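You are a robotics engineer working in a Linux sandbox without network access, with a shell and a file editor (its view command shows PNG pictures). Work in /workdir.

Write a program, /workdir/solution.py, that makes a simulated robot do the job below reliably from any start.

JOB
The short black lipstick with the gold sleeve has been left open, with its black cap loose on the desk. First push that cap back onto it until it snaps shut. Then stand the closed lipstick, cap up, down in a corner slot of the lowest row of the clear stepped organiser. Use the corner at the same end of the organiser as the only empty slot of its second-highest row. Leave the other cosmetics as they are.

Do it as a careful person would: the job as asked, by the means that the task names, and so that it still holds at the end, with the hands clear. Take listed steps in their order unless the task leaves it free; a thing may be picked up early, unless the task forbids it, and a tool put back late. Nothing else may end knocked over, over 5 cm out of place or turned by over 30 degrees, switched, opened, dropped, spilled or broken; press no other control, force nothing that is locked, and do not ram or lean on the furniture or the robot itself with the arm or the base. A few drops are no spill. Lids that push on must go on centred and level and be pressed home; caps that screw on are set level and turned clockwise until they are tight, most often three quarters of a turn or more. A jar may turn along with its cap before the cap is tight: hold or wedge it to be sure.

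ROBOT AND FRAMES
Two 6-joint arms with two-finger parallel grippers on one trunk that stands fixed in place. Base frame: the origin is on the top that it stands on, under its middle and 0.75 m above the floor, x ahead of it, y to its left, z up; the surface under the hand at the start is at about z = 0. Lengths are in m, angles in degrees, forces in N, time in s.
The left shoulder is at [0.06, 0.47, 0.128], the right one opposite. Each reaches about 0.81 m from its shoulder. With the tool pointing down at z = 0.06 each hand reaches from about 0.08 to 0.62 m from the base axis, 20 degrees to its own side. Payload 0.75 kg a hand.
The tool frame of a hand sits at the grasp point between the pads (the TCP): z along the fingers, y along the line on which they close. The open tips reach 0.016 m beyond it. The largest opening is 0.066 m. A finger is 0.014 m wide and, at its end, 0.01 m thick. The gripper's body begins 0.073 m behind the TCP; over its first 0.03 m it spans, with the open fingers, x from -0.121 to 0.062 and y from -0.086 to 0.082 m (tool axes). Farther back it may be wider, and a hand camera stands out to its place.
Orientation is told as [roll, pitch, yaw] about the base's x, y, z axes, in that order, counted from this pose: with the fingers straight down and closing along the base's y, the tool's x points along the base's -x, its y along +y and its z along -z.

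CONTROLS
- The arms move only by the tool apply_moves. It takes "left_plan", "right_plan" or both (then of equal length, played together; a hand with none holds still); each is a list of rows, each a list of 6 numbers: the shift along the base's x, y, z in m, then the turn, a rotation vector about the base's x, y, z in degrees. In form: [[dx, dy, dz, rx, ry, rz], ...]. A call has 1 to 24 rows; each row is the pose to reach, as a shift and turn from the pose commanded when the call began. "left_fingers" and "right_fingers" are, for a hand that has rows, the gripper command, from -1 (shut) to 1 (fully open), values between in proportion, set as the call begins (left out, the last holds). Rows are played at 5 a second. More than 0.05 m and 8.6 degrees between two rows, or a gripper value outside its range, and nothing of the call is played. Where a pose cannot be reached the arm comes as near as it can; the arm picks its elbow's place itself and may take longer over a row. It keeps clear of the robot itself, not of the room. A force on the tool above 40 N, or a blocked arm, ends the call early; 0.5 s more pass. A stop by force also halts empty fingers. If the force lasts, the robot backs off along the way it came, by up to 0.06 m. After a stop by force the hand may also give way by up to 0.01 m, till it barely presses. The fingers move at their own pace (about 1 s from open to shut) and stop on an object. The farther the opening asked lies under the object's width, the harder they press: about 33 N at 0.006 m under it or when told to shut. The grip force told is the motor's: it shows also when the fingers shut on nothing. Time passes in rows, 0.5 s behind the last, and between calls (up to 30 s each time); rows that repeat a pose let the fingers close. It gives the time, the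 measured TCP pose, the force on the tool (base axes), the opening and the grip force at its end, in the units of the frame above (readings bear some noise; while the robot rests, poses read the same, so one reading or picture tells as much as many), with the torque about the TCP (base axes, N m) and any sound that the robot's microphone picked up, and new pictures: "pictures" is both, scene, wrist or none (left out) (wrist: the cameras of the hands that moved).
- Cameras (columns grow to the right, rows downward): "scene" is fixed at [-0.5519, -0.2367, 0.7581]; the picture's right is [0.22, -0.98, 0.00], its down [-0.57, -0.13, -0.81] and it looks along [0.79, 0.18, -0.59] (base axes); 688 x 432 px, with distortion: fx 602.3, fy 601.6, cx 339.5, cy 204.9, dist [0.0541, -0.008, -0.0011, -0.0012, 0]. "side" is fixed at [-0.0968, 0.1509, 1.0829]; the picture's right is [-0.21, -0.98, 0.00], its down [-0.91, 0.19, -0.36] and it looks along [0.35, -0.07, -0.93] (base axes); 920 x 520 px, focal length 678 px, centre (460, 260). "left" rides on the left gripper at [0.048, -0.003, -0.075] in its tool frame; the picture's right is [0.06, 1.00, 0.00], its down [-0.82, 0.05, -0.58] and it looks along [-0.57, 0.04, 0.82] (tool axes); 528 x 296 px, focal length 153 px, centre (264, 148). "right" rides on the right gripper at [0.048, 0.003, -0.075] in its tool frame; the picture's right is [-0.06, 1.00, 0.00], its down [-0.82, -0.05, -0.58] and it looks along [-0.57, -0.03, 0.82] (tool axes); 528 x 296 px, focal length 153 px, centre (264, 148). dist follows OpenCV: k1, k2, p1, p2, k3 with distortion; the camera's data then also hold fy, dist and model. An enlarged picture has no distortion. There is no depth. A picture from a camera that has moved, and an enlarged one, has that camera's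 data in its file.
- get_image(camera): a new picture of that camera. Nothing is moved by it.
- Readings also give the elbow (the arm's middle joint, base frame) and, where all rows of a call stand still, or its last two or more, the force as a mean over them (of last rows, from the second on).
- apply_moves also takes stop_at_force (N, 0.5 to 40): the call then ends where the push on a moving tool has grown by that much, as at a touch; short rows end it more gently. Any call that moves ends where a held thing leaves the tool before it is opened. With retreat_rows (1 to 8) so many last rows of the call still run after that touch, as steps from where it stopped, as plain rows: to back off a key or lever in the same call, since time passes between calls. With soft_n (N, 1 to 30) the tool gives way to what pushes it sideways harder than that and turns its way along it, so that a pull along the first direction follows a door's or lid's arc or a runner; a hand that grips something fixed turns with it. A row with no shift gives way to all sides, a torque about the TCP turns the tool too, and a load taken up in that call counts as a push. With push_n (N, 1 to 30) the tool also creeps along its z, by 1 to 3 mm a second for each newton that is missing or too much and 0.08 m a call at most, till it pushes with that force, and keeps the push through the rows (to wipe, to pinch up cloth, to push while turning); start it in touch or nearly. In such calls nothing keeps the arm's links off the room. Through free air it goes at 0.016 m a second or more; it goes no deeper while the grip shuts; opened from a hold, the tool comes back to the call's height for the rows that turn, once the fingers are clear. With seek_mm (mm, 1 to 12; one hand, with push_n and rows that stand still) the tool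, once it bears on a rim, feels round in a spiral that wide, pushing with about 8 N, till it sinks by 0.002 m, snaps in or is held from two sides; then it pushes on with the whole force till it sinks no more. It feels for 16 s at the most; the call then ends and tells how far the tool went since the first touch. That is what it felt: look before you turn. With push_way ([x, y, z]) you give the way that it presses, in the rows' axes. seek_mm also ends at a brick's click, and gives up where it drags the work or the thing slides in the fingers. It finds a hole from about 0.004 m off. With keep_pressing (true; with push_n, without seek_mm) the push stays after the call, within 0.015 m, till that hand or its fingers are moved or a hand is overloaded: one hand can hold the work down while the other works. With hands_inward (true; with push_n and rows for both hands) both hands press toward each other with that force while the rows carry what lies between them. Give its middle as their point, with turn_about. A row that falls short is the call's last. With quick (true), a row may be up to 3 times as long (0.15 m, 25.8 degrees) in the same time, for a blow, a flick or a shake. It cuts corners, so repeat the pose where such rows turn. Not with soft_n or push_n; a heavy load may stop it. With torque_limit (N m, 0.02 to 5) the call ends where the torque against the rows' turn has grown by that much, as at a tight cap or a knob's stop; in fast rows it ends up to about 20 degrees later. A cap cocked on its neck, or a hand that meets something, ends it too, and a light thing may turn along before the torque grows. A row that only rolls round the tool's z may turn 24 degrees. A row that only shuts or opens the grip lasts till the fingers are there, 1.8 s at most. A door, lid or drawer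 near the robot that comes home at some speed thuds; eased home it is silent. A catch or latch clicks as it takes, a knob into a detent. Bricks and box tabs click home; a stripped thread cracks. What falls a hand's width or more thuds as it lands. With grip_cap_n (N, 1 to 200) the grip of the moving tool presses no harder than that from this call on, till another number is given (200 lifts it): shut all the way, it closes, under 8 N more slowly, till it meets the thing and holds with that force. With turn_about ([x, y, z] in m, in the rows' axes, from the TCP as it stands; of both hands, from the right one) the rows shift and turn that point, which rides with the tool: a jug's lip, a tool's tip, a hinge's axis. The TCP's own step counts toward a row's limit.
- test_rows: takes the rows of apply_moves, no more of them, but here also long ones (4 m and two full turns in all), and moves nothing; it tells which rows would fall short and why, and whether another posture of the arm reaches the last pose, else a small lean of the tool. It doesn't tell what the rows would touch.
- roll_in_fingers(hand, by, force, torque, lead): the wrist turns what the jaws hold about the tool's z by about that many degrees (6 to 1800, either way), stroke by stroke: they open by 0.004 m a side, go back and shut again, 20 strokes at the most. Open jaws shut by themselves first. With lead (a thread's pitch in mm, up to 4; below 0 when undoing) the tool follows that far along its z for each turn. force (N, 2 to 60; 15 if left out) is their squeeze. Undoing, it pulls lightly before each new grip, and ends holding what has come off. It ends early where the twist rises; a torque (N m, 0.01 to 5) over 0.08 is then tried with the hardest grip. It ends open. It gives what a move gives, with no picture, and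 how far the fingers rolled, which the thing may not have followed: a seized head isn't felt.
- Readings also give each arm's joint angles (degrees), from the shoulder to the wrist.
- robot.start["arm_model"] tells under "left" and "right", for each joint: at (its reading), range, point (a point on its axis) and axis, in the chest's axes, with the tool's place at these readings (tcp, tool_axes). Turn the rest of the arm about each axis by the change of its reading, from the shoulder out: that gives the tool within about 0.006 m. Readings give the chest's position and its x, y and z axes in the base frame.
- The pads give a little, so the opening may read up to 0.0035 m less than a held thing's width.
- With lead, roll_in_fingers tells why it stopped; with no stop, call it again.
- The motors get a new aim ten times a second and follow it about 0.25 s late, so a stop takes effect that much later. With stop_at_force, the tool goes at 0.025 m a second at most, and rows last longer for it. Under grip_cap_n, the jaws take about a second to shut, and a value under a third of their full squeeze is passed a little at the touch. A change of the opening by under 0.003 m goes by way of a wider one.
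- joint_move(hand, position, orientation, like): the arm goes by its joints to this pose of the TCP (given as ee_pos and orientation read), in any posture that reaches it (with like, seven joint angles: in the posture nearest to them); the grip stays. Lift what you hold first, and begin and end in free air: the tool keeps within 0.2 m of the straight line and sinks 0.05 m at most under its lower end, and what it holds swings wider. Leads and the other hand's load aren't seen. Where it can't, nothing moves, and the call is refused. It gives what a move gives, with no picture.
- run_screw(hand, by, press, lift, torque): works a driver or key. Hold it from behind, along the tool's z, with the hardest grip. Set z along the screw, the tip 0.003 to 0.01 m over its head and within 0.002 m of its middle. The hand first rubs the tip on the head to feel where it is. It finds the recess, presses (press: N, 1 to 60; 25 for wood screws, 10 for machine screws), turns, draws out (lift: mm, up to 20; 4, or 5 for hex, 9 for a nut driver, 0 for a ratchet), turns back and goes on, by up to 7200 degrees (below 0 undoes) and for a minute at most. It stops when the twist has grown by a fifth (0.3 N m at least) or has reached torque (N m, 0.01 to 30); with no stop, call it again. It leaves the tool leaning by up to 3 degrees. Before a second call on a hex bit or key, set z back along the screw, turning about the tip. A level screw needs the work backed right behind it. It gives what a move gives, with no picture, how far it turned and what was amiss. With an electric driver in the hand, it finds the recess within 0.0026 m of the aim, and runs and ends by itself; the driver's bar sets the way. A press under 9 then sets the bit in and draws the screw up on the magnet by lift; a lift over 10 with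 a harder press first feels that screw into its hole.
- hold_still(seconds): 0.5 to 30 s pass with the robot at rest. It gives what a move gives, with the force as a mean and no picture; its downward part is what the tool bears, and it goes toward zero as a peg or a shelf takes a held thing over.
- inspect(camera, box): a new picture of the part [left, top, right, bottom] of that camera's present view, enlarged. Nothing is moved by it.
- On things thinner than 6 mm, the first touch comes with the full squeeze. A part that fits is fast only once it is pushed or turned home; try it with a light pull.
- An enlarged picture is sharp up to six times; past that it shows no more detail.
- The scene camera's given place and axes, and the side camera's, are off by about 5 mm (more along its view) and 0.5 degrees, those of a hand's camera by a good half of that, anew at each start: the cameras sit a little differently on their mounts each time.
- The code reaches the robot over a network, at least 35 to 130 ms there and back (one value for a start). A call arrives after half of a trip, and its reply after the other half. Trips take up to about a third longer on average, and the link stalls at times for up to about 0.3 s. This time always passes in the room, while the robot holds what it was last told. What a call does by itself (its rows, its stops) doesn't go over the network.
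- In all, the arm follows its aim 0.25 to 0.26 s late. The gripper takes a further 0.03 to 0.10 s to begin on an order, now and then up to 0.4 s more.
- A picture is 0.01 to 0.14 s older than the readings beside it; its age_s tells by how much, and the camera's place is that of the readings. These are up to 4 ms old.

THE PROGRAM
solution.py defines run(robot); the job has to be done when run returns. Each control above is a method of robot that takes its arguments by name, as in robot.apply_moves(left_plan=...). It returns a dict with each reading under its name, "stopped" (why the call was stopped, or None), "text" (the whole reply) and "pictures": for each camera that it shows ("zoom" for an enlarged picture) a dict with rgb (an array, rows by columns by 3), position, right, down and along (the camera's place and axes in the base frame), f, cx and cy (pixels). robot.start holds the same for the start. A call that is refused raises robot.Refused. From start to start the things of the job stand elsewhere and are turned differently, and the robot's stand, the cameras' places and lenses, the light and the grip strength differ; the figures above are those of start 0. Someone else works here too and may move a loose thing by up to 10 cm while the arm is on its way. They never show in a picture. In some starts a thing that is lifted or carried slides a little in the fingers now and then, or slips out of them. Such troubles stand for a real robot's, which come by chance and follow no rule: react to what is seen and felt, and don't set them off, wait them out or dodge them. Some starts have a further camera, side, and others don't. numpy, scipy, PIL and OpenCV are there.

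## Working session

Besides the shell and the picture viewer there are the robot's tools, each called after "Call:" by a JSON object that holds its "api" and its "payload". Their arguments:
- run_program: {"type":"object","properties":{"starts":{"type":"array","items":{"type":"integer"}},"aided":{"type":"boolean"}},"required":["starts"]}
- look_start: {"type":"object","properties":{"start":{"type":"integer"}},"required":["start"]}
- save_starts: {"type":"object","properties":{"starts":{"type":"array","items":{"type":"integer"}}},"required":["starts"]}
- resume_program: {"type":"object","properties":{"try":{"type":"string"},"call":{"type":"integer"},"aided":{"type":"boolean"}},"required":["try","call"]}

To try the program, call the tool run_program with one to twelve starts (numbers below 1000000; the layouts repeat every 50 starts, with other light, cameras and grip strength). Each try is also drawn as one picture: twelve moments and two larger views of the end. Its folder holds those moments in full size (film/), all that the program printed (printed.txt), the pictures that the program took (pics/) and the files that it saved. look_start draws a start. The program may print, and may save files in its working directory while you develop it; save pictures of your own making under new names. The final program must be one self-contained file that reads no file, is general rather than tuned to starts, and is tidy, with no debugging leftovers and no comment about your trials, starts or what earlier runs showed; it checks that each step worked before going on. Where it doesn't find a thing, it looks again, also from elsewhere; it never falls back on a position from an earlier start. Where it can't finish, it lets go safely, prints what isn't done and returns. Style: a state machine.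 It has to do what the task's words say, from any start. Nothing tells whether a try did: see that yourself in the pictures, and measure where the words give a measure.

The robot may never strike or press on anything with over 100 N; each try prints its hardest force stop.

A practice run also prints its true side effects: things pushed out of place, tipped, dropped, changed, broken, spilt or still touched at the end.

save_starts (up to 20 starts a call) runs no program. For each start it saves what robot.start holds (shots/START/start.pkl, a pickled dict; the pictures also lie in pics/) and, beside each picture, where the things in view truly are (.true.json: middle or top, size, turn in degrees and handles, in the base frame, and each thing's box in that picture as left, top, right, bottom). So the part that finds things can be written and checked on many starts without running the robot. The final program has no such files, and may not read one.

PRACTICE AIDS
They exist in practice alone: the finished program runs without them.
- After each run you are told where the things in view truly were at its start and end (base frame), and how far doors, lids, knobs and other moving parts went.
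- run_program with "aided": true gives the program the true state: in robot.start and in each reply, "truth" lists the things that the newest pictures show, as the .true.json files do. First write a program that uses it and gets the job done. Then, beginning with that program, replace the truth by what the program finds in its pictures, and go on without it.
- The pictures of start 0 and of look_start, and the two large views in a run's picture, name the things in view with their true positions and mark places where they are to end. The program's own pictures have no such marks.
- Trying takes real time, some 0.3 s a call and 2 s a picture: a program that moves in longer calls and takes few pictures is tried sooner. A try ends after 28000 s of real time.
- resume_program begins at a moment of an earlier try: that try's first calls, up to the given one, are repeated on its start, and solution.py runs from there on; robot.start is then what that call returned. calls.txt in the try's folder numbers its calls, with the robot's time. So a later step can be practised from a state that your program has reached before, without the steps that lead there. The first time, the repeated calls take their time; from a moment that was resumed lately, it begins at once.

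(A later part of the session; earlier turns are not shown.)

Call:
{"api": "run_program", "payload": {"starts": [29,31,39,13,57,62,74,79], "aided": false}}

```text
start 29: the program ran to its end; ended at 124 s after 89 calls; force stops 0; side effects: none; picture: runs/025_start29/film.png
truly, at the start (base frame, m): black lipstick middle [0.114, -0.13, 0.014], turned 154.0 degrees; front row sixth slot top [0.35, -0.18, 0.003], turned -89.0 degrees; plastic sticker wallet middle [0.353, 0.475, 0.014], turned -72.0 degrees; canister lid middle [0.494, 0.618, 0.108], turned -30.0 degrees; purple exercise book middle [0.33, 0.442, 0.01], turned -85.0 degrees; colourful sticker magazine middle [0.351, 0.415, 0.006], turned -87.0 degrees; lower puzzle magazine middle [0.343, 0.419, 0.002], turned -87.0 degrees; white charger cord middle [0.498, 0.567, 0.039]; white charger plug middle [0.572, 0.494, 0.087], turned -131.0 degrees; lamp head middle [0.55, 0.62, 0.153], turned to -0.1 degrees (shut -15.0, open 50.0); sweet tub lid middle [0.451, -0.58, 0.109], turned -128.0 degrees; yellow lamb figure middle [0.526, 0.424, 0.026], turned -55.0 degrees; red and white canister middle [0.494, 0.618, 0.056], turned -30.0 degrees; cream jar lid middle [0.298, -0.573, 0.05], turned -115.0 degrees; mint pen cap middle [0.566, 0.321, 0.13], turned -59.0 degrees; clear green box lid middle [0.592, 0.434, 0.073], turned to -0.0 degrees (shut 0.0, open 115.0)
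truly, at the end (base frame, m): black lipstick middle [0.352, -0.178, 0.017], turned 147.0 degrees; front row sixth slot top [0.351, -0.179, 0.003], turned -89.0 degrees; plastic sticker wallet middle [0.353, 0.475, 0.014], turned -72.0 degrees; canister lid middle [0.494, 0.618, 0.108], turned -30.0 degrees; purple exercise book middle [0.33, 0.442, 0.01], turned -85.0 degrees; colourful sticker magazine middle [0.351, 0.415, 0.006], turned -87.0 degrees; lower puzzle magazine middle [0.343, 0.419, 0.002], turned -87.0 degrees; white charger cord middle [0.498, 0.567, 0.039]; white charger plug middle [0.572, 0.494, 0.087], turned -131.0 degrees; lamp head middle [0.55, 0.62, 0.153], turned to -0.1 degrees (shut -15.0, open 50.0); yellow lamb figure middle [0.526, 0.424, 0.026], turned -55.0 degrees; mint pen cap middle [0.566, 0.321, 0.13], turned -59.0 degrees; red and white canister middle [0.494, 0.618, 0.056], turned -30.0 degrees; clear green box lid middle [0.592, 0.434, 0.073], turned to -0.0 degrees (shut 0.0, open 115.0); clear jar lid middle [0.584, 0.497, 0.055], turned -90.0 degrees; round hamster figure middle [0.546, 0.354, 0.048], turned -62.0 degrees
truly, parts that move: lamp head turns from -15 (shut) to 50 (open) degrees: -0.1 at the start, -0.1 to -0.1 on the way, -0.1 at the end; clear green box lid turns from 0 (shut) to 115 (open) degrees: -0 at the start, -0 to -0 on the way, -0 at the end; black lipstick sleeve turns from 0 (shut) to 300 (open) degrees: -0 at the start, -0 to 0.2 on the way, -0 at the end; black lipstick bullet slides from 0 (shut) to 14 (open) mm: -0 at the start, -0 to -0 on the way, -0 at the end
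Done: the lipstick is capped and stands in the corner slot.

start 31: the program ran to its end; ended at 117 s after 84 calls; force stops 0; side effects: none; picture: runs/025_start31/film.png
truly, at the start (base frame, m): black lipstick middle [0.006, -0.217, 0.014], turned -100.0 degrees; front row sixth slot top [0.3, -0.23, 0.003], turned -89.0 degrees; beige square lip gloss wand middle [0.377, -0.1, 0.103], turned -90.0 degrees; square dusty pink lip gloss wand middle [0.351, -0.101, 0.079], turned -90.0 degrees; plum lip gloss wand middle [0.377, -0.122, 0.103], turned -90.0 degrees; square mauve-pink lip gloss wand middle [0.351, -0.127, 0.078], turned -90.0 degrees; beige square lip gloss middle [0.377, -0.1, 0.074], turned -90.0 degrees; dark teal lip gloss wand middle [0.377, -0.147, 0.103], turned -90.0 degrees; square dusty pink lip gloss middle [0.351, -0.101, 0.054], turned -90.0 degrees; blush pink lip gloss middle [0.313, 0.0, 0.009], turned -86.0 degrees; black-capped rosewood lip gloss wand middle [0.351, -0.155, 0.078], turned -90.0 degrees; plum lip gloss middle [0.377, -0.122, 0.075], turned -90.0 degrees; blush pink lip gloss wand middle [0.332, 0.002, 0.009], turned -86.0 degrees; small wire sunglasses middle [0.478, -0.431, 0.065], turned -90.0 degrees; square mauve-pink lip gloss middle [0.351, -0.127, 0.054], turned -90.0 degrees; slim nude lip gloss middle [0.314, -0.074, 0.007], turned -83.0 degrees
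truly, at the end (base frame, m): black lipstick middle [0.301, -0.229, 0.017], turned -135.0 degrees; front row sixth slot top [0.301, -0.229, 0.003], turned -89.0 degrees; brick-red lip gloss wand middle [0.379, -0.229, 0.095], turned -90.0 degrees; plastic sticker wallet middle [0.303, 0.424, 0.014], turned -72.0 degrees; small wire sunglasses middle [0.478, -0.431, 0.065], turned -90.0 degrees; black sunglasses middle [0.498, -0.481, 0.094], turned -98.0 degrees; yellow lip gloss wand middle [0.299, -0.332, 0.011], turned -102.0 degrees; purple exercise book middle [0.28, 0.392, 0.01], turned -85.0 degrees; yellow lip gloss middle [0.278, -0.328, 0.011], turned -102.0 degrees; green mouse mat middle [0.362, -0.464, 0.001], turned -93.0 degrees; colourful sticker magazine middle [0.301, 0.365, 0.006], turned -87.0 degrees; pale pink flowered lip gloss wand middle [0.304, -0.31, 0.009], turned -101.0 degrees; lower puzzle magazine middle [0.293, 0.369, 0.002], turned -87.0 degrees; pale pink flowered lip gloss middle [0.285, -0.306, 0.009], turned -101.0 degrees; sweet tub lid middle [0.401, -0.63, 0.109], turned -128.0 degrees; pink pearl lip gloss wand middle [0.352, -0.205, 0.077], turned -90.0 degrees
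truly, parts that move: pale pink basket left handle turns from 0 (shut) to 104 (open) degrees: -0 at the start, -0 to -0 on the way, -0 at the end; black lipstick sleeve turns from 0 (shut) to 300 (open) degrees: -0 at the start, -0 to -0 on the way, -0 at the end; black lipstick bullet slides from 0 (shut) to 14 (open) mm: -0 at the start, -0 to -0 on the way, -0 at the end; lamp head turns from -15 (shut) to 50 (open) degrees: -0.1 at the start, -0.1 to -0.1 on the way, -0.1 at the end
Done: the lipstick is capped and stands in the corner slot.

start 39: the program ran to its end; ended at 110 s after 86 calls; force stops 0; side effects: none; picture: runs/025_start39/film.png
truly, at the start (base frame, m): black lipstick middle [0.088, -0.179, 0.014], turned -29.0 degrees; front row sixth slot top [0.3, -0.23, 0.003], turned -89.0 degrees; canister lid middle [0.444, 0.568, 0.108], turned -30.0 degrees; lamp head middle [0.5, 0.57, 0.153], turned to -0.1 degrees (shut -15.0, open 50.0); white charger cord middle [0.448, 0.516, 0.039]; white charger plug middle [0.523, 0.444, 0.087], turned -131.0 degrees; red and white canister middle [0.444, 0.568, 0.056], turned -30.0 degrees; clear jar lid middle [0.534, 0.447, 0.055], turned -90.0 degrees; lamp neck middle [0.525, 0.589, 0.101], turned to -0.0 degrees (shut -25.0, open 40.0); clear green box lid middle [0.542, 0.384, 0.073], turned to -0.0 degrees (shut 0.0, open 115.0); plastic sticker wallet middle [0.303, 0.424, 0.014], turned -72.0 degrees; yellow lamb figure middle [0.476, 0.374, 0.026], turned -55.0 degrees; clear plastic jar middle [0.534, 0.447, 0.029], turned -90.0 degrees; burger desk lamp middle [0.517, 0.54, 0.021], turned -90.0 degrees; brick-red lip gloss wand middle [0.378, -0.23, 0.095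], turned -90.0 degrees; purple exercise book middle [0.28, 0.392, 0.01], turned -85.0 degrees
truly, at the end (base frame, m): black lipstick middle [0.301, -0.23, 0.017], turned -49.0 degrees; front row sixth slot top [0.301, -0.23, 0.003], turned -89.0 degrees; canister lid middle [0.444, 0.568, 0.108], turned -30.0 degrees; lamp head middle [0.5, 0.57, 0.153], turned to -0.1 degrees (shut -15.0, open 50.0); white charger cord middle [0.448, 0.516, 0.039]; white charger plug middle [0.523, 0.444, 0.087], turned -131.0 degrees; red and white canister middle [0.444, 0.568, 0.056], turned -30.0 degrees; clear jar lid middle [0.534, 0.447, 0.055], turned -90.0 degrees; lamp neck middle [0.525, 0.589, 0.101], turned to -0.0 degrees (shut -25.0, open 40.0); clear green box lid middle [0.542, 0.384, 0.073], turned to -0.0 degrees (shut 0.0, open 115.0); plastic sticker wallet middle [0.303, 0.424, 0.014], turned -72.0 degrees; yellow lamb figure middle [0.476, 0.374, 0.026], turned -55.0 degrees; clear plastic jar middle [0.534, 0.447, 0.029], turned -90.0 degrees; burger desk lamp middle [0.517, 0.54, 0.021], turned -90.0 degrees; purple exercise book middle [0.28, 0.392, 0.01], turned -85.0 degrees; mint pen cap middle [0.516, 0.271, 0.13], turned -59.0 degrees
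truly, parts that move: lamp head turns from -15 (shut) to 50 (open) degrees: -0.1 at the start, -0.1 to -0.1 on the way, -0.1 at the end; lamp neck turns from -25 (shut) to 40 (open) degrees: -0 at the start, -0 to -0 on the way, -0 at the end; clear green box lid turns from 0 (shut) to 115 (open) degrees: -0 at the start, -0 to -0 on the way, -0 at the end; black lipstick sleeve turns from 0 (shut) to 300 (open) degrees: -0 at the start, -0 to 0.5 on the way, 0.5 at the end; black lipstick bullet slides from 0 (shut) to 14 (open) mm: -0 at the start, -0 to -0 on the way, 0 at the end
Done: the lipstick is capped and stands in the corner slot.

start 13: the program ran to its end; ended at 115 s after 80 calls; force stops 0; side effects: none; picture: runs/025_start13/film.png
truly, at the start (base frame, m): black lipstick middle [0.103, -0.161, 0.014], turned -177.0 degrees; front row sixth slot top [0.35, -0.18, 0.003], turned -89.0 degrees; square dusty pink lip gloss wand middle [0.401, -0.051, 0.079], turned -90.0 degrees; beige square lip gloss wand middle [0.427, -0.05, 0.103], turned -90.0 degrees; square mauve-pink lip gloss wand middle [0.401, -0.076, 0.078], turned -90.0 degrees; plum lip gloss wand middle [0.427, -0.072, 0.103], turned -90.0 degrees; black-capped rosewood lip gloss wand middle [0.401, -0.105, 0.078], turned -90.0 degrees; dark teal lip gloss wand middle [0.427, -0.097, 0.103], turned -90.0 degrees; lilac lip gloss wand middle [0.268, -0.033, 0.009], turned -6.0 degrees; square dusty pink lip gloss middle [0.401, -0.051, 0.054], turned -90.0 degrees; coral lip gloss wand middle [0.299, -0.044, 0.007], turned 4.0 degrees; black-capped terracotta lip gloss wand middle [0.402, -0.131, 0.078], turned -90.0 degrees; beige square lip gloss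 middle [0.427, -0.05, 0.074], turned -90.0 degrees; pink rosette lip gloss wand middle [0.427, -0.124, 0.102], turned -90.0 degrees; red and white lipstick middle [0.237, -0.031, 0.01], turned 174.0 degrees; lilac lip gloss middle [0.266, -0.055, 0.008], turned -6.0 degrees
truly, at the end (base frame, m): black lipstick middle [0.351, -0.18, 0.017], turned 168.0 degrees; front row sixth slot top [0.35, -0.18, 0.003], turned -89.0 degrees; cream jar lid middle [0.298, -0.573, 0.05], turned -115.0 degrees; purple exercise book middle [0.33, 0.442, 0.01], turned -85.0 degrees; plastic sticker wallet middle [0.353, 0.475, 0.014], turned -72.0 degrees; colourful sticker magazine middle [0.351, 0.415, 0.006], turned -87.0 degrees; lower puzzle magazine middle [0.343, 0.419, 0.002], turned -87.0 degrees; powder compact lid middle [0.4, -0.516, 0.025], turned to 0.1 degrees (shut 0.0, open 100.0); green mouse mat middle [0.412, -0.413, 0.001], turned -93.0 degrees; white cream jar middle [0.298, -0.573, 0.027], turned -115.0 degrees; yellow lip gloss middle [0.328, -0.278, 0.011], turned -102.0 degrees; yellow lip gloss wand middle [0.349, -0.282, 0.011], turned -102.0 degrees; black sunglasses middle [0.548, -0.431, 0.094], turned -98.0 degrees; pale pink flowered lip gloss middle [0.335, -0.256, 0.009], turned -101.0 degrees; small wire sunglasses middle [0.528, -0.381, 0.065], turned -90.0 degrees; pale pink flowered lip gloss wand middle [0.354, -0.26, 0.009], turned -101.0 degrees
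truly, parts that move: black lipstick sleeve turns from 0 (shut) to 300 (open) degrees: -0 at the start, -0 to 0.8 on the way, 0.8 at the end; black lipstick bullet slides from 0 (shut) to 14 (open) mm: -0 at the start, -0 to -0 on the way, 0 at the end; powder compact catch slides from 0 (shut) to 2 (open) mm: -0 at the start, -0 to -0 on the way, -0 at the end; powder compact lid turns from 0 (shut) to 100 (open) degrees: 0.1 at the start, 0.1 to 0.1 on the way, 0.1 at the end
Done: the lipstick is capped and stands in the corner slot.

start 57: the program ran to its end; ended at 249 s after 219 calls; force stops 0; side effects: none; picture: runs/025_start57/film.png
truly, at the start (base frame, m): black lipstick middle [0.053, -0.278, 0.014], turned 37.0 degrees; front row sixth slot top [0.3, -0.18, 0.003], turned -89.0 degrees; white charger plug middle [0.523, 0.494, 0.087], turned -131.0 degrees; canister lid middle [0.444, 0.618, 0.108], turned -30.0 degrees; lamp head middle [0.5, 0.62, 0.153], turned to -0.1 degrees (shut -15.0, open 50.0); white charger cord middle [0.448, 0.566, 0.039]; clear green box lid middle [0.542, 0.434, 0.073], turned to -0.0 degrees (shut 0.0, open 115.0); yellow lamb figure middle [0.476, 0.424, 0.026], turned -55.0 degrees; mint pen cap middle [0.516, 0.321, 0.13], turned -59.0 degrees; clear jar lid middle [0.534, 0.497, 0.055], turned -90.0 degrees; short black pen cap middle [0.531, 0.325, 0.123], turned -58.0 degrees; plastic sticker wallet middle [0.303, 0.474, 0.014], turned -72.0 degrees; round hamster figure middle [0.496, 0.354, 0.048], turned -62.0 degrees; green-capped pen cap middle [0.502, 0.292, 0.123], turned -59.0 degrees; red and white canister middle [0.444, 0.618, 0.056], turned -30.0 degrees; colourful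 sticker magazine middle [0.301, 0.415, 0.006], turned -87.0 degrees
truly, at the end (base frame, m): black lipstick middle [0.301, -0.179, 0.017], turned 15.0 degrees; front row sixth slot top [0.3, -0.18, 0.003], turned -89.0 degrees; white charger plug middle [0.523, 0.494, 0.087], turned -131.0 degrees; canister lid middle [0.444, 0.618, 0.108], turned -30.0 degrees; lamp head middle [0.5, 0.62, 0.153], turned to -0.1 degrees (shut -15.0, open 50.0); white charger cord middle [0.448, 0.566, 0.039]; clear green box lid middle [0.542, 0.434, 0.073], turned to -0.0 degrees (shut 0.0, open 115.0); yellow lamb figure middle [0.476, 0.424, 0.026], turned -55.0 degrees; mint pen cap middle [0.516, 0.321, 0.13], turned -59.0 degrees; clear jar lid middle [0.534, 0.497, 0.055], turned -90.0 degrees; plastic sticker wallet middle [0.303, 0.474, 0.014], turned -72.0 degrees; short black pen cap middle [0.531, 0.325, 0.123], turned -58.0 degrees; round hamster figure middle [0.496, 0.354, 0.048], turned -62.0 degrees; green-capped pen cap middle [0.502, 0.292, 0.123], turned -59.0 degrees; red and white canister middle [0.444, 0.618, 0.056], turned -30.0 degrees; colourful sticker magazine middle [0.301, 0.415, 0.006], turned -87.0 degrees
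truly, parts that move: lamp head turns from -15 (shut) to 50 (open) degrees: -0.1 at the start, -0.1 to -0.1 on the way, -0.1 at the end; clear green box lid turns from 0 (shut) to 115 (open) degrees: -0 at the start, -0 to -0 on the way, -0 at the end; black lipstick sleeve turns from 0 (shut) to 300 (open) degrees: -0 at the start, -0 to 2.6 on the way, 0.1 at the end; black lipstick bullet slides from 0 (shut) to 14 (open) mm: -0 at the start, -0 to 0.1 on the way, 0 at the end
slide_on: the cap did not go over the sleeve
slide_on: the cap did not go over the sleeve
slide_on: the cap did not go over the sleeve
Done: the lipstick is capped and stands in the corner slot.

start 62: the program ran to its end; ended at 113 s after 87 calls; force stops 0; side effects: none; picture: runs/025_start62/film.png
truly, at the start (base frame, m): black lipstick middle [0.161, -0.154, 0.014], turned -80.0 degrees; front row sixth slot top [0.35, -0.18, 0.003], turned -89.0 degrees; plastic sticker wallet middle [0.353, 0.474, 0.014], turned -72.0 degrees; canister lid middle [0.494, 0.618, 0.108], turned -30.0 degrees; purple exercise book middle [0.33, 0.442, 0.01], turned -85.0 degrees; colourful sticker magazine middle [0.351, 0.415, 0.006], turned -87.0 degrees; lower puzzle magazine middle [0.343, 0.419, 0.002], turned -87.0 degrees; white charger cord middle [0.498, 0.566, 0.039]; white charger plug middle [0.573, 0.494, 0.087], turned -131.0 degrees; lamp head middle [0.55, 0.62, 0.153], turned to -0.1 degrees (shut -15.0, open 50.0); yellow lamb figure middle [0.526, 0.424, 0.026], turned -55.0 degrees; mint pen cap middle [0.566, 0.321, 0.13], turned -59.0 degrees; red and white canister middle [0.494, 0.618, 0.056], turned -30.0 degrees; clear green box lid middle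 [0.592, 0.434, 0.073], turned to -0.0 degrees (shut 0.0, open 115.0); clear jar lid middle [0.584, 0.497, 0.055], turned -90.0 degrees; round hamster figure middle [0.546, 0.354, 0.048], turned -62.0 degrees
truly, at the end (base frame, m): black lipstick middle [0.351, -0.179, 0.017], turned -85.0 degrees; front row sixth slot top [0.35, -0.18, 0.003], turned -89.0 degrees; plastic sticker wallet middle [0.353, 0.474, 0.014], turned -72.0 degrees; canister lid middle [0.494, 0.618, 0.108], turned -30.0 degrees; purple exercise book middle [0.33, 0.442, 0.01], turned -85.0 degrees; colourful sticker magazine middle [0.351, 0.415, 0.006], turned -87.0 degrees; lower puzzle magazine middle [0.343, 0.419, 0.002], turned -87.0 degrees; white charger cord middle [0.498, 0.566, 0.039]; white charger plug middle [0.573, 0.494, 0.087], turned -131.0 degrees; lamp head middle [0.55, 0.62, 0.153], turned to -0.1 degrees (shut -15.0, open 50.0); yellow lamb figure middle [0.526, 0.424, 0.026], turned -55.0 degrees; mint pen cap middle [0.566, 0.321, 0.13], turned -59.0 degrees; red and white canister middle [0.494, 0.618, 0.056], turned -30.0 degrees; clear green box lid middle [0.592, 0.434, 0.073], turned to -0.0 degrees (shut 0.0, open 115.0); clear jar lid middle [0.584, 0.497, 0.055], turned -90.0 degrees; round hamster figure middle [0.546, 0.354, 0.048], turned -62.0 degrees
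truly, parts that move: lamp head turns from -15 (shut) to 50 (open) degrees: -0.1 at the start, -0.1 to -0.1 on the way, -0.1 at the end; clear green box lid turns from 0 (shut) to 115 (open) degrees: -0 at the start, -0 to -0 on the way, -0 at the end; black lipstick sleeve turns from 0 (shut) to 300 (open) degrees: -0 at the start, -0 to 0.2 on the way, 0.2 at the end; black lipstick bullet slides from 0 (shut) to 14 (open) mm: -0 at the start, -0 to -0 on the way, 0 at the end
Done: the lipstick is capped and stands in the corner slot.

start 74: the program ran to its end; ended at 516 s after 404 calls; force stops 0; side effects: none; picture: runs/025_start74/film.png
truly, at the start (base frame, m): black lipstick middle [0.088, -0.313, 0.014], turned 71.0 degrees; front row sixth slot top [0.35, -0.23, 0.003], turned -89.0 degrees; canister lid middle [0.494, 0.568, 0.108], turned -30.0 degrees; lamp head middle [0.55, 0.57, 0.153], turned to -0.1 degrees (shut -15.0, open 50.0); white charger cord middle [0.498, 0.517, 0.039]; plastic sticker wallet middle [0.353, 0.425, 0.014], turned -72.0 degrees; red and white canister middle [0.494, 0.568, 0.056], turned -30.0 degrees; white charger plug middle [0.572, 0.444, 0.087], turned -131.0 degrees; sweet tub lid middle [0.451, -0.63, 0.109], turned -128.0 degrees; purple exercise book middle [0.33, 0.392, 0.01], turned -85.0 degrees; powder compact lid middle [0.4, -0.566, 0.025], turned to 0.1 degrees (shut 0.0, open 100.0); powder compact catch middle [0.378, -0.546, 0.01], slid to -0.0 (shut 0.0, open 0.002); cream jar lid middle [0.298, -0.623, 0.05], turned -115.0 degrees; green mouse mat middle [0.412, -0.463, 0.001], turned -93.0 degrees; colourful sticker magazine middle [0.351, 0.365, 0.006], turned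 -87.0 degrees; lamp neck middle [0.575, 0.589, 0.101], turned to -0.0 degrees (shut -25.0, open 40.0)
truly, at the end (base frame, m): black lipstick middle [0.369, -0.232, 0.017], turned 141.0 degrees; front row sixth slot top [0.369, -0.234, 0.003], turned -83.0 degrees; canister lid middle [0.494, 0.568, 0.108], turned -30.0 degrees; lamp head middle [0.55, 0.57, 0.153], turned to -0.1 degrees (shut -15.0, open 50.0); white charger cord middle [0.498, 0.517, 0.039]; plastic sticker wallet middle [0.353, 0.425, 0.014], turned -72.0 degrees; red and white canister middle [0.494, 0.568, 0.056], turned -30.0 degrees; white charger plug middle [0.572, 0.444, 0.087], turned -131.0 degrees; purple exercise book middle [0.33, 0.392, 0.01], turned -85.0 degrees; colourful sticker magazine middle [0.351, 0.365, 0.006], turned -87.0 degrees; lamp neck middle [0.575, 0.589, 0.101], turned to -0.0 degrees (shut -25.0, open 40.0); lower puzzle magazine middle [0.343, 0.369, 0.002], turned -87.0 degrees; clear jar lid middle [0.584, 0.447, 0.055], turned -90.0 degrees; yellow lamb figure middle [0.526, 0.374, 0.026], turned -55.0 degrees; clear green box lid middle [0.592, 0.384, 0.073], turned to -0.0 degrees (shut 0.0, open 115.0); yellow lip gloss middle [0.328, -0.328, 0.011], turned -102.0 degrees
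truly, parts that move: lamp head turns from -15 (shut) to 50 (open) degrees: -0.1 at the start, -0.1 to -0.1 on the way, -0.1 at the end; powder compact lid turns from 0 (shut) to 100 (open) degrees: 0.1 at the start, 0.1 to 0.1 on the way, 0.1 at the end; powder compact catch slides from 0 (shut) to 2 (open) mm: -0 at the start, -0 to -0 on the way, -0 at the end; lamp neck turns from -25 (shut) to 40 (open) degrees: -0 at the start, -0 to -0 on the way, -0 at the end; clear green box lid turns from 0 (shut) to 115 (open) degrees: -0 at the start, -0 to -0 on the way, -0 at the end; black lipstick sleeve turns from 0 (shut) to 300 (open) degrees: -0 at the start, -0 to 0.1 on the way, 0 at the end; black lipstick bullet slides from 0 (shut) to 14 (open) mm: -0 at the start, -0 to -0 on the way, 0 at the end
lower: the lipstick would not go down into the slot
take_stock: the closed lipstick is not where it was
lower: the lipstick would not go down into the slot
take_stock: the closed lipstick is not where it was
Done: the lipstick is capped and stands in the corner slot.

start 79: the program ran to its end; ended at 123 s after 84 calls; force stops 0; side effects: none; picture: runs/025_start79/film.png
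truly, at the start (base frame, m): black lipstick middle [0.114, -0.13, 0.014], turned 154.0 degrees; front row sixth slot top [0.35, -0.18, 0.003], turned -89.0 degrees; square dusty pink lip gloss wand middle [0.401, -0.051, 0.079], turned -90.0 degrees; square mauve-pink lip gloss wand middle [0.401, -0.077, 0.078], turned -90.0 degrees; beige square lip gloss wand middle [0.427, -0.05, 0.103], turned -90.0 degrees; plum lip gloss wand middle [0.427, -0.072, 0.103], turned -90.0 degrees; black-capped rosewood lip gloss wand middle [0.401, -0.105, 0.078], turned -90.0 degrees; dark teal lip gloss wand middle [0.427, -0.097, 0.103], turned -90.0 degrees; lilac lip gloss wand middle [0.268, -0.033, 0.009], turned -6.0 degrees; coral lip gloss wand middle [0.299, -0.044, 0.007], turned 4.0 degrees; black-capped terracotta lip gloss wand middle [0.402, -0.131, 0.078], turned -90.0 degrees; square dusty pink lip gloss middle [0.401, -0.051, 0.054], turned -90.0 degrees; sweet tub lid middle [0.451, -0.58, 0.109], turned -128.0 degrees; lilac lip gloss middle [0.266, -0.055, 0.008], turned -6.0 degrees; red and white lipstick middle [0.237, -0.031, 0.01], turned 174.0 degrees; pink rosette lip gloss wand middle [0.427, -0.124, 0.102], turned -90.0 degrees
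truly, at the end (base frame, m): black lipstick middle [0.351, -0.18, 0.017], turned 148.0 degrees; front row sixth slot top [0.35, -0.18, 0.003], turned -89.0 degrees; cream jar lid middle [0.298, -0.573, 0.05], turned -115.0 degrees; purple exercise book middle [0.33, 0.442, 0.01], turned -85.0 degrees; plastic sticker wallet middle [0.353, 0.474, 0.014], turned -72.0 degrees; colourful sticker magazine middle [0.351, 0.415, 0.006], turned -87.0 degrees; lower puzzle magazine middle [0.343, 0.419, 0.002], turned -87.0 degrees; sweet tub lid middle [0.451, -0.58, 0.109], turned -128.0 degrees; powder compact catch middle [0.378, -0.497, 0.01], slid to -0.0 (shut 0.0, open 0.002); powder compact lid middle [0.4, -0.516, 0.025], turned to 0.1 degrees (shut 0.0, open 100.0); green mouse mat middle [0.412, -0.414, 0.001], turned -93.0 degrees; yellow lip gloss middle [0.328, -0.278, 0.011], turned -102.0 degrees; white cream jar middle [0.298, -0.573, 0.027], turned -115.0 degrees; yellow lip gloss wand middle [0.349, -0.282, 0.011], turned -102.0 degrees; pink piglet powder compact middle [0.4, -0.516, 0.008], turned -132.0 degrees; black sunglasses middle [0.548, -0.431, 0.094], turned -98.0 degrees
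truly, parts that move: powder compact lid turns from 0 (shut) to 100 (open) degrees: 0.1 at the start, 0.1 to 0.1 on the way, 0.1 at the end; powder compact catch slides from 0 (shut) to 2 (open) mm: -0 at the start, -0 to -0 on the way, -0 at the end; black lipstick sleeve turns from 0 (shut) to 300 (open) degrees: -0 at the start, -0 to 0.8 on the way, 0.8 at the end; black lipstick bullet slides from 0 (shut) to 14 (open) mm: -0 at the start, -0 to -0 on the way, 0 at the end
Done: the lipstick is capped and stands in the corner slot.
```

```bash
cd /workdir; ls; wc -l p[0-9]_*.py; cat p0_head.py p1_geo.py p2_round.py
```

```text
arm1.py
dev.py
fr.py
keep
kin.py
lib.py
mk.sh
mont.py
o0.txt
o1.py
o1.txt
o2.py
o3.py
o4.py
o5.py
o6.py
o7.py
o8.py
old
orgfits.pkl
orgviews.pkl
orgviews2.pkl
p0_head.py
p1_geo.py
p2_round.py
p3_org.py
p4_arm.py
p5_hand.py
p6_job.py
pics
plot.py
pv.py
runs
shots
sl.py
sm.py
so.py
solution.py
start0
summ.py
t.png
t1.py
t2.py
t3.py
t4.py
t5.py
tile.py
v1.py
x_map.py
   33 p0_head.py
  183 p1_geo.py
   98 p2_round.py
  133 p3_org.py
  191 p4_arm.py
  152 p5_hand.py
  361 p6_job.py
 1151 total
"""Caps the open black lipstick and stands it in the organiser, with the right arm."""
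from contextlib import suppress
from functools import cache, partial
from itertools import product
from typing import NamedTuple

import cv2
import numpy as np
from scipy.ndimage import gaussian_filter1d
from scipy.spatial.transform import Rotation

MM = 0.001
UP = np.array([0.0, 0.0, 1.0])

# The lipstick and its cap.
BODY_RADIUS = 9.7 * MM
BASE_HEIGHT = 28 * MM
OPEN_HEIGHT = 50 * MM
CAP_HEIGHT = 41 * MM
CLOSED_HEIGHT = BASE_HEIGHT + CAP_HEIGHT

# The organiser: the rims of its slots form one sloping grid.
ROWS, COLUMNS = 4, 6
ROW_PITCH = 25.55 * MM
COLUMN_PITCH = 25.85 * MM
FRONT_RIM = 17 * MM
ROW_RISE = 13.3 * MM
SLOT_FLOOR = 3 * MM


class Setback(Exception):
    """A step did not turn out as it should."""


# ---------------------------------------------------------------- geometry

def norm(v):
    return np.linalg.norm(v, axis=-1)


def unit(v):
    return v / np.maximum(norm(v), 1e-12)[..., None]


def dot(a, b):
    return (a * b).sum(-1)


def across(v, axis=UP):
    """The part of v that is square to the axis."""
    return v - dot(v, axis)[..., None] * axis


def rotation(vector):
    return Rotation.from_rotvec(vector).as_matrix()


def turn_between(start, end):
    return Rotation.from_matrix(end @ start.T).as_rotvec()


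def angle_between(a, b):
    return np.degrees(np.arctan2(norm(np.cross(a, b)), a @ b))


def aligning(a, b):
    """The least rotation that takes direction a to direction b."""
    return rotation(unit(np.cross(a, b)) * np.radians(angle_between(a, b)))


def tool_axes(yaw, lean=0.0, roll=0.0):
    """Tool orientation; a positive lean brings the wrist over to the camera's side."""
    turned = Rotation.from_euler("xyz", [roll, -lean, yaw], degrees=True)
    return turned.as_matrix() @ np.diag([-1.0, 1.0, -1.0])


class Pose(NamedTuple):
    """A place and axes (as columns). A thing's place is the middle of its foot, its axis is z."""
    p: np.ndarray
    R: np.ndarray = np.eye(3)

    @property
    def axis(self):
        return self.R[:, 2]

    @property
    def heading(self):
        """Degrees from straight ahead to the x axis."""
        return np.degrees(np.arctan2(self.R[1, 0], self.R[0, 0]))

    def at(self, height):
        return self.p + height * self.axis

    def shifted(self, by):
        return Pose(self.p + by, self.R)

    def local(self, points):
        return (points - self.p) @ self.R

    def world(self, points):
        return self.p + points @ self.R.T

    def into(self, frame):
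        return Pose(frame.local(self.p), frame.R.T @ self.R)

    def out_of(self, frame):
        return Pose(frame.world(self.p), frame.R @ self.R)

    def hides(self, points, eye, radius, low, high):
        """Which points a cylinder on this axis covers, seen from the eye."""
        start, way = points - self.p, eye - points
        flat_start, flat_way = across(start, self.axis), across(way, self.axis)
        a, b = dot(flat_way, flat_way) + 1e-15, dot(flat_start, flat_way)
        root = np.sqrt(np.maximum(b * b - a * (dot(flat_start, flat_start) - radius ** 2), 0))
        ends = [(h - start @ self.axis) / (way @ self.axis + 1e-12) for h in (low, high)]
        enters = np.maximum(np.maximum((-b - root) / a, np.minimum(*ends)), 0.002)
        return enters < np.minimum((-b + root) / a, np.maximum(*ends))


# ---------------------------------------------------------------- pictures

class View:
    """A picture with its camera."""

    def __init__(self, picture):
        self.rgb = np.asarray(picture["rgb"], np.float32)
        self.grey = self.rgb.mean(2)
        self.gold = self.rgb[..., 0] - self.rgb[..., 2]
        self.size = np.array(self.grey.shape[::-1])
        self.eye = np.array(picture["position"], float)
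        self.axes = Rotation.from_matrix(
            [picture["right"], picture["down"], picture["along"]]).as_matrix()
        self.focal = np.array([picture["f"], picture.get("fy") or picture["f"]], float)
        self.centre = np.array([picture["cx"], picture["cy"]]) - 0.5
        self.distortion = picture.get("dist")

    def project(self, points):
        local = (points - self.eye) @ self.axes.T
        flat = local[..., :2] / np.maximum(local[..., 2:], 1e-3)
        if self.distortion is not None:
            k1, k2, p1, p2, k3 = self.distortion
            r2 = np.minimum(dot(flat, flat), 4.0)[..., None]
            gain = 1 + r2 * (k1 + r2 * (k2 + r2 * k3)) + 2 * (flat @ [p2, p1])[..., None]
            flat = flat * gain + r2 * np.array([p2, p1])
        return flat * self.focal + self.centre

    def shows(self, pixels, margin=3):
        return ((pixels > margin) & (pixels < self.size - 1 - margin)).all(-1)

    def pixel_size(self, point):
        return max((point - self.eye) @ self.axes[2], 0.01) / self.focal[0]


def sample(image, pixels):
    """The image's values at the pixels, interpolated."""
    flat = pixels.reshape(-1, 2).astype(np.float32)
    rows = np.resize(flat, (len(flat) // 4096 + 1, 4096, 2))
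    values = cv2.remap(image, rows, None, cv2.INTER_LINEAR, borderMode=cv2.BORDER_REPLICATE)
    return values.ravel()[:len(flat)].reshape(pixels.shape[:-1])


def enlarge(robot, name, camera, points, margin):
    """An enlarged picture of the points, with so many metres to spare around them."""
    pixels = camera.project(np.array(points))
    spare = margin / camera.pixel_size(np.mean(points, 0))
    share = np.clip(((np.ptp(pixels, axis=0) + 2 * spare) / camera.size).max(), 1 / 6, 1)
    size = np.floor(share * camera.size)
    corner = np.clip(np.round((pixels.min(0) + pixels.max(0) - size) / 2), 0, camera.size - size)
    box = [int(edge) for edge in (*corner, *(corner + size))]
    return View(robot.inspect(camera=name, box=box)["pictures"]["zoom"])


def edge_offsets(view, model, points, tangents, normals, reach):
    """Per point: pixels to the model's nearest edge, pixels per metre that way, and a weight."""
    pixels = view.project(points)
    along = unit(view.project(points + 1e-4 * tangents) - pixels)
    out = along[:, ::-1] * [1, -1]
    scale = dot(view.project(points + 1e-4 * normals) - pixels, out) / 1e-4
    out *= np.sign(scale)[:, None]
    steps = np.arange(-reach - 8, reach + 8.01, 0.5)
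    grid = (pixels[:, None, None] + steps[:, None, None] * out[:, None, None]
            + np.array([[-1.5], [0], [1.5]]) * along[:, None, None])
    strength = model.strength(view, grid, view.pixel_size(points.mean(0)))
    peaks = (strength >= np.roll(strength, 1, 1)) & (strength >= np.roll(strength, -1, 1))
    merit = peaks * strength * np.exp(-0.5 * (steps / reach) ** 2)
    rows, best = np.arange(len(points)), np.where(np.abs(steps) > reach, -1e9, merit).argmax(1)
    before, top, after = (strength[rows, best + k] for k in (-1, 0, 1))
    fine = 0.5 * (before - after) / np.minimum(before - 2 * top + after, -1e-6)
    weight = np.minimum(top, 1) * (peaks[rows, best] & (top > 0.17) & view.shows(pixels))
    return steps[best] + 0.5 * np.clip(fine, -1, 1), np.abs(scale), weight


def fit(view, model, guess, hidden=None, slack=2 * MM, tilt=10.0):
    """Fits the model's edges to the picture's. Gives its pose and the share of edges that agree.

    slack is how far off the guess may be in the picture, tilt how stiffly its axes are held.
    """
    pose = guess
    prior = np.diag([1e4] * 3 + [np.radians(tilt) ** -2] * 3)
    for reach in [*np.geomspace(max(slack / view.pixel_size(guess.p), 2.0), 2.0, 5), 2.0]:
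        points, tangents, normals, seen = model.outline(pose, view.eye)
        offsets, scale, weight = edge_offsets(view, model, points, tangents, normals, reach)
        seen = seen & view.shows(view.project(points))
        if hidden:
            seen &= ~hidden(points, view.eye)
        jacobian = np.c_[normals, np.cross(points - pose.p, normals)] * scale[:, None]
        pull = prior @ np.r_[guess.p - pose.p, turn_between(pose.R, guess.R)]
        step = np.zeros(6)
        for _ in range(6):
            trust = weight * seen / (1 + ((offsets - jacobian @ step) / (0.2 * reach)) ** 2)
            step = np.linalg.solve(jacobian.T @ (jacobian * trust[:, None]) + prior,
                                   jacobian.T @ (trust * offsets) + pull)
        pose = Pose(pose.p + step[:3], rotation(step[3:]) @ pose.R)
    agree = seen & (weight > 0) & (np.abs(offsets - jacobian @ step) < 1.2)
    return pose, agree.sum() / max(seen.sum(), 0.3 * len(seen))


# ---------------------------------------------------------------- the cap and the lipstick

DARK, BRIGHT, GOLD = (1, 0), (-1, 0), (0, -1)  # how grey and gold change outward over an edge


class Round:
    """The visible edges of a round thing, seen from beyond its top.

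    Each edge is (part, radius, height or span of heights, rounding, contrast), in mm. The part
    is the near or the far arc of a circle, or the two sides of a cylinder. The core is a
    narrower cylinder on the same axis that hides some of the edges.
    """

    def __init__(self, name, height, grip, edges, core=None):
        self.name, self.height, self.grip, self.core = name, height, grip, core
        rows = []
        for part, radius, span, rounding, contrast in edges:
            heights = np.resize(np.linspace(np.min(span), np.max(span), 16), 32)
            for t, z in zip(np.linspace(0, 1, 32), heights):
                share, turn = {"near": (1.9 * t - 0.95, 0),
                               "far": (1 - 2 * t, 2 * np.pi * t),
                               "side": (np.sign(t - 0.5), 0)}[part]
                rows.append((part == "side", share, turn,
                             radius * MM, z * MM, rounding * MM, *contrast))
        self.table = np.array(rows)

    def outline(self, pose, eye, pick=slice(None)):
        """Edge points, tangents, outward normals and visibility; pose.p may hold many places."""
        side, share, turn, radius, height, rounding = self.table[pick, :6].T[..., None]
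        foot, axis = pose.p[..., None, :], pose.axis
        toward = across(eye - foot, axis)
        bearing = share * np.arccos(np.minimum(radius / norm(toward)[..., None], 1)) + turn
        outward = np.cos(bearing) * unit(toward) + np.sin(bearing) * np.cross(axis, unit(toward))
        points = foot + radius * outward + height * axis
        tangents = np.where(side > 0, axis, np.cross(axis, outward))
        normals = unit(np.cross(tangents, points - eye))
        normals *= np.sign(dot(normals, outward))[..., None]
        points = points + rounding * normals
        seen = np.ones(points.shape[:-1], bool)
        if self.core:
            covered = Pose(foot, pose.R).hides(points, eye, *self.core)
            seen = ~(covered & (radius[:, 0] > self.core[0]))
        return points, tangents, normals, seen

    def strength(self, view, grid, pixel_size):
        """How strong an edge of the right contrast each line of samples crosses."""
        profile = sum(self.table[:, [6 + k]] * sample(image, grid).mean(2)
                      for k, image in enumerate((view.grey, view.gold)))
        return gaussian_filter1d(profile, 1.4, axis=1, order=1) / 6

    def likeness(self, view, poses, gap, hidden):
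        """How well the picture shows the thing at each place, by the contrast over its outline."""
        pick = slice(2, None, 4)
        points, _, normals, seen = self.outline(poses, view.eye, pick)
        inner, outer = view.project(points - gap * normals), view.project(points + gap * normals)
        blur = max(0.3 * gap / view.pixel_size(poses.p.mean(0)), 0.4)
        grey = cv2.GaussianBlur(np.log(view.grey + 12), (0, 0), blur) / 0.6
        gold = cv2.GaussianBlur(view.gold / (view.grey + 12), (0, 0), blur) / 0.25
        step = sum(self.table[pick, 6 + k] * (sample(image, outer) - sample(image, inner))
                   for k, image in enumerate((grey, gold)))
        if hidden:
            seen &= ~hidden(points, view.eye)
        return dot(np.clip(step, -1, 1), seen & view.shows(outer)) / np.maximum(seen.sum(-1), 12)

    def search(self, view, guess, radius, hidden=None, count=1):
        """The likeliest poses within the radius of a guess, moved over the desk; best first."""
        gap = max(2.2 * MM, 1.3 * view.pixel_size(guess.p))
        steps = np.arange(-radius, radius, 0.6 * gap)
        feet = guess.p + np.stack(np.meshgrid(steps, steps, [0.0]), -1).reshape(-1, 3)
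        toward = unit(across(view.eye - feet, guess.axis))
        body, aside = feet + 10 * MM * guess.axis + 7 * MM * toward, np.cross(guess.axis, toward)
        pixels = view.project(body + np.array([0, -15 * MM, 15 * MM])[:, None, None] * aside)
        middle, left, right = sample(view.grey, pixels) + 12
        feet = feet[(middle < 0.65 * np.maximum(left, right)) & view.shows(pixels[0])]
        if not len(feet):
            return []
        scores = self.likeness(view, Pose(feet, guess.R), gap, hidden)
        found = []
        while len(found) < count and scores.max() > 0.55:
            distance = norm(feet - feet[scores.argmax()])
            weights = (distance < 2 * gap) * np.maximum(scores - scores.max() + 0.08, 0)
            found.append(Pose(weights @ feet / weights.sum(), guess.R))
            scores[distance < 2 * BODY_RADIUS] = 0
        return found


CAP = Round("cap", CAP_HEIGHT, 33 * MM,
            [("near", 9.4, 0.3, 0.3, DARK), ("side", 9.7, (2, 39), 0, DARK),
             ("far", 8.45, 39.7, 1.25, DARK)])
OPEN = Round("open lipstick", OPEN_HEIGHT, 26 * MM,
             [("near", 8.3, 1.7, 1.4, DARK), ("side", 9.7, (3, 27), 0, DARK),
              ("far", 8.9, 27.1, 0.8, DARK), ("near", 7.65, 28, 0, BRIGHT),
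              ("side", 7.45, (33, 49), 0, GOLD), ("far", 7.2, 49.5, 0.4, GOLD)],
             core=(8.2 * MM, BASE_HEIGHT, OPEN_HEIGHT))
CLOSED = Round("closed lipstick", CLOSED_HEIGHT, BASE_HEIGHT + CAP.grip,
               [("near", 8.3, 1.7, 1.4, DARK), ("side", 9.7, (3, 27), 0, DARK),
                ("side", 9.7, (30, 67), 0, DARK), ("far", 8.45, 67.7, 1.25, DARK)])
```

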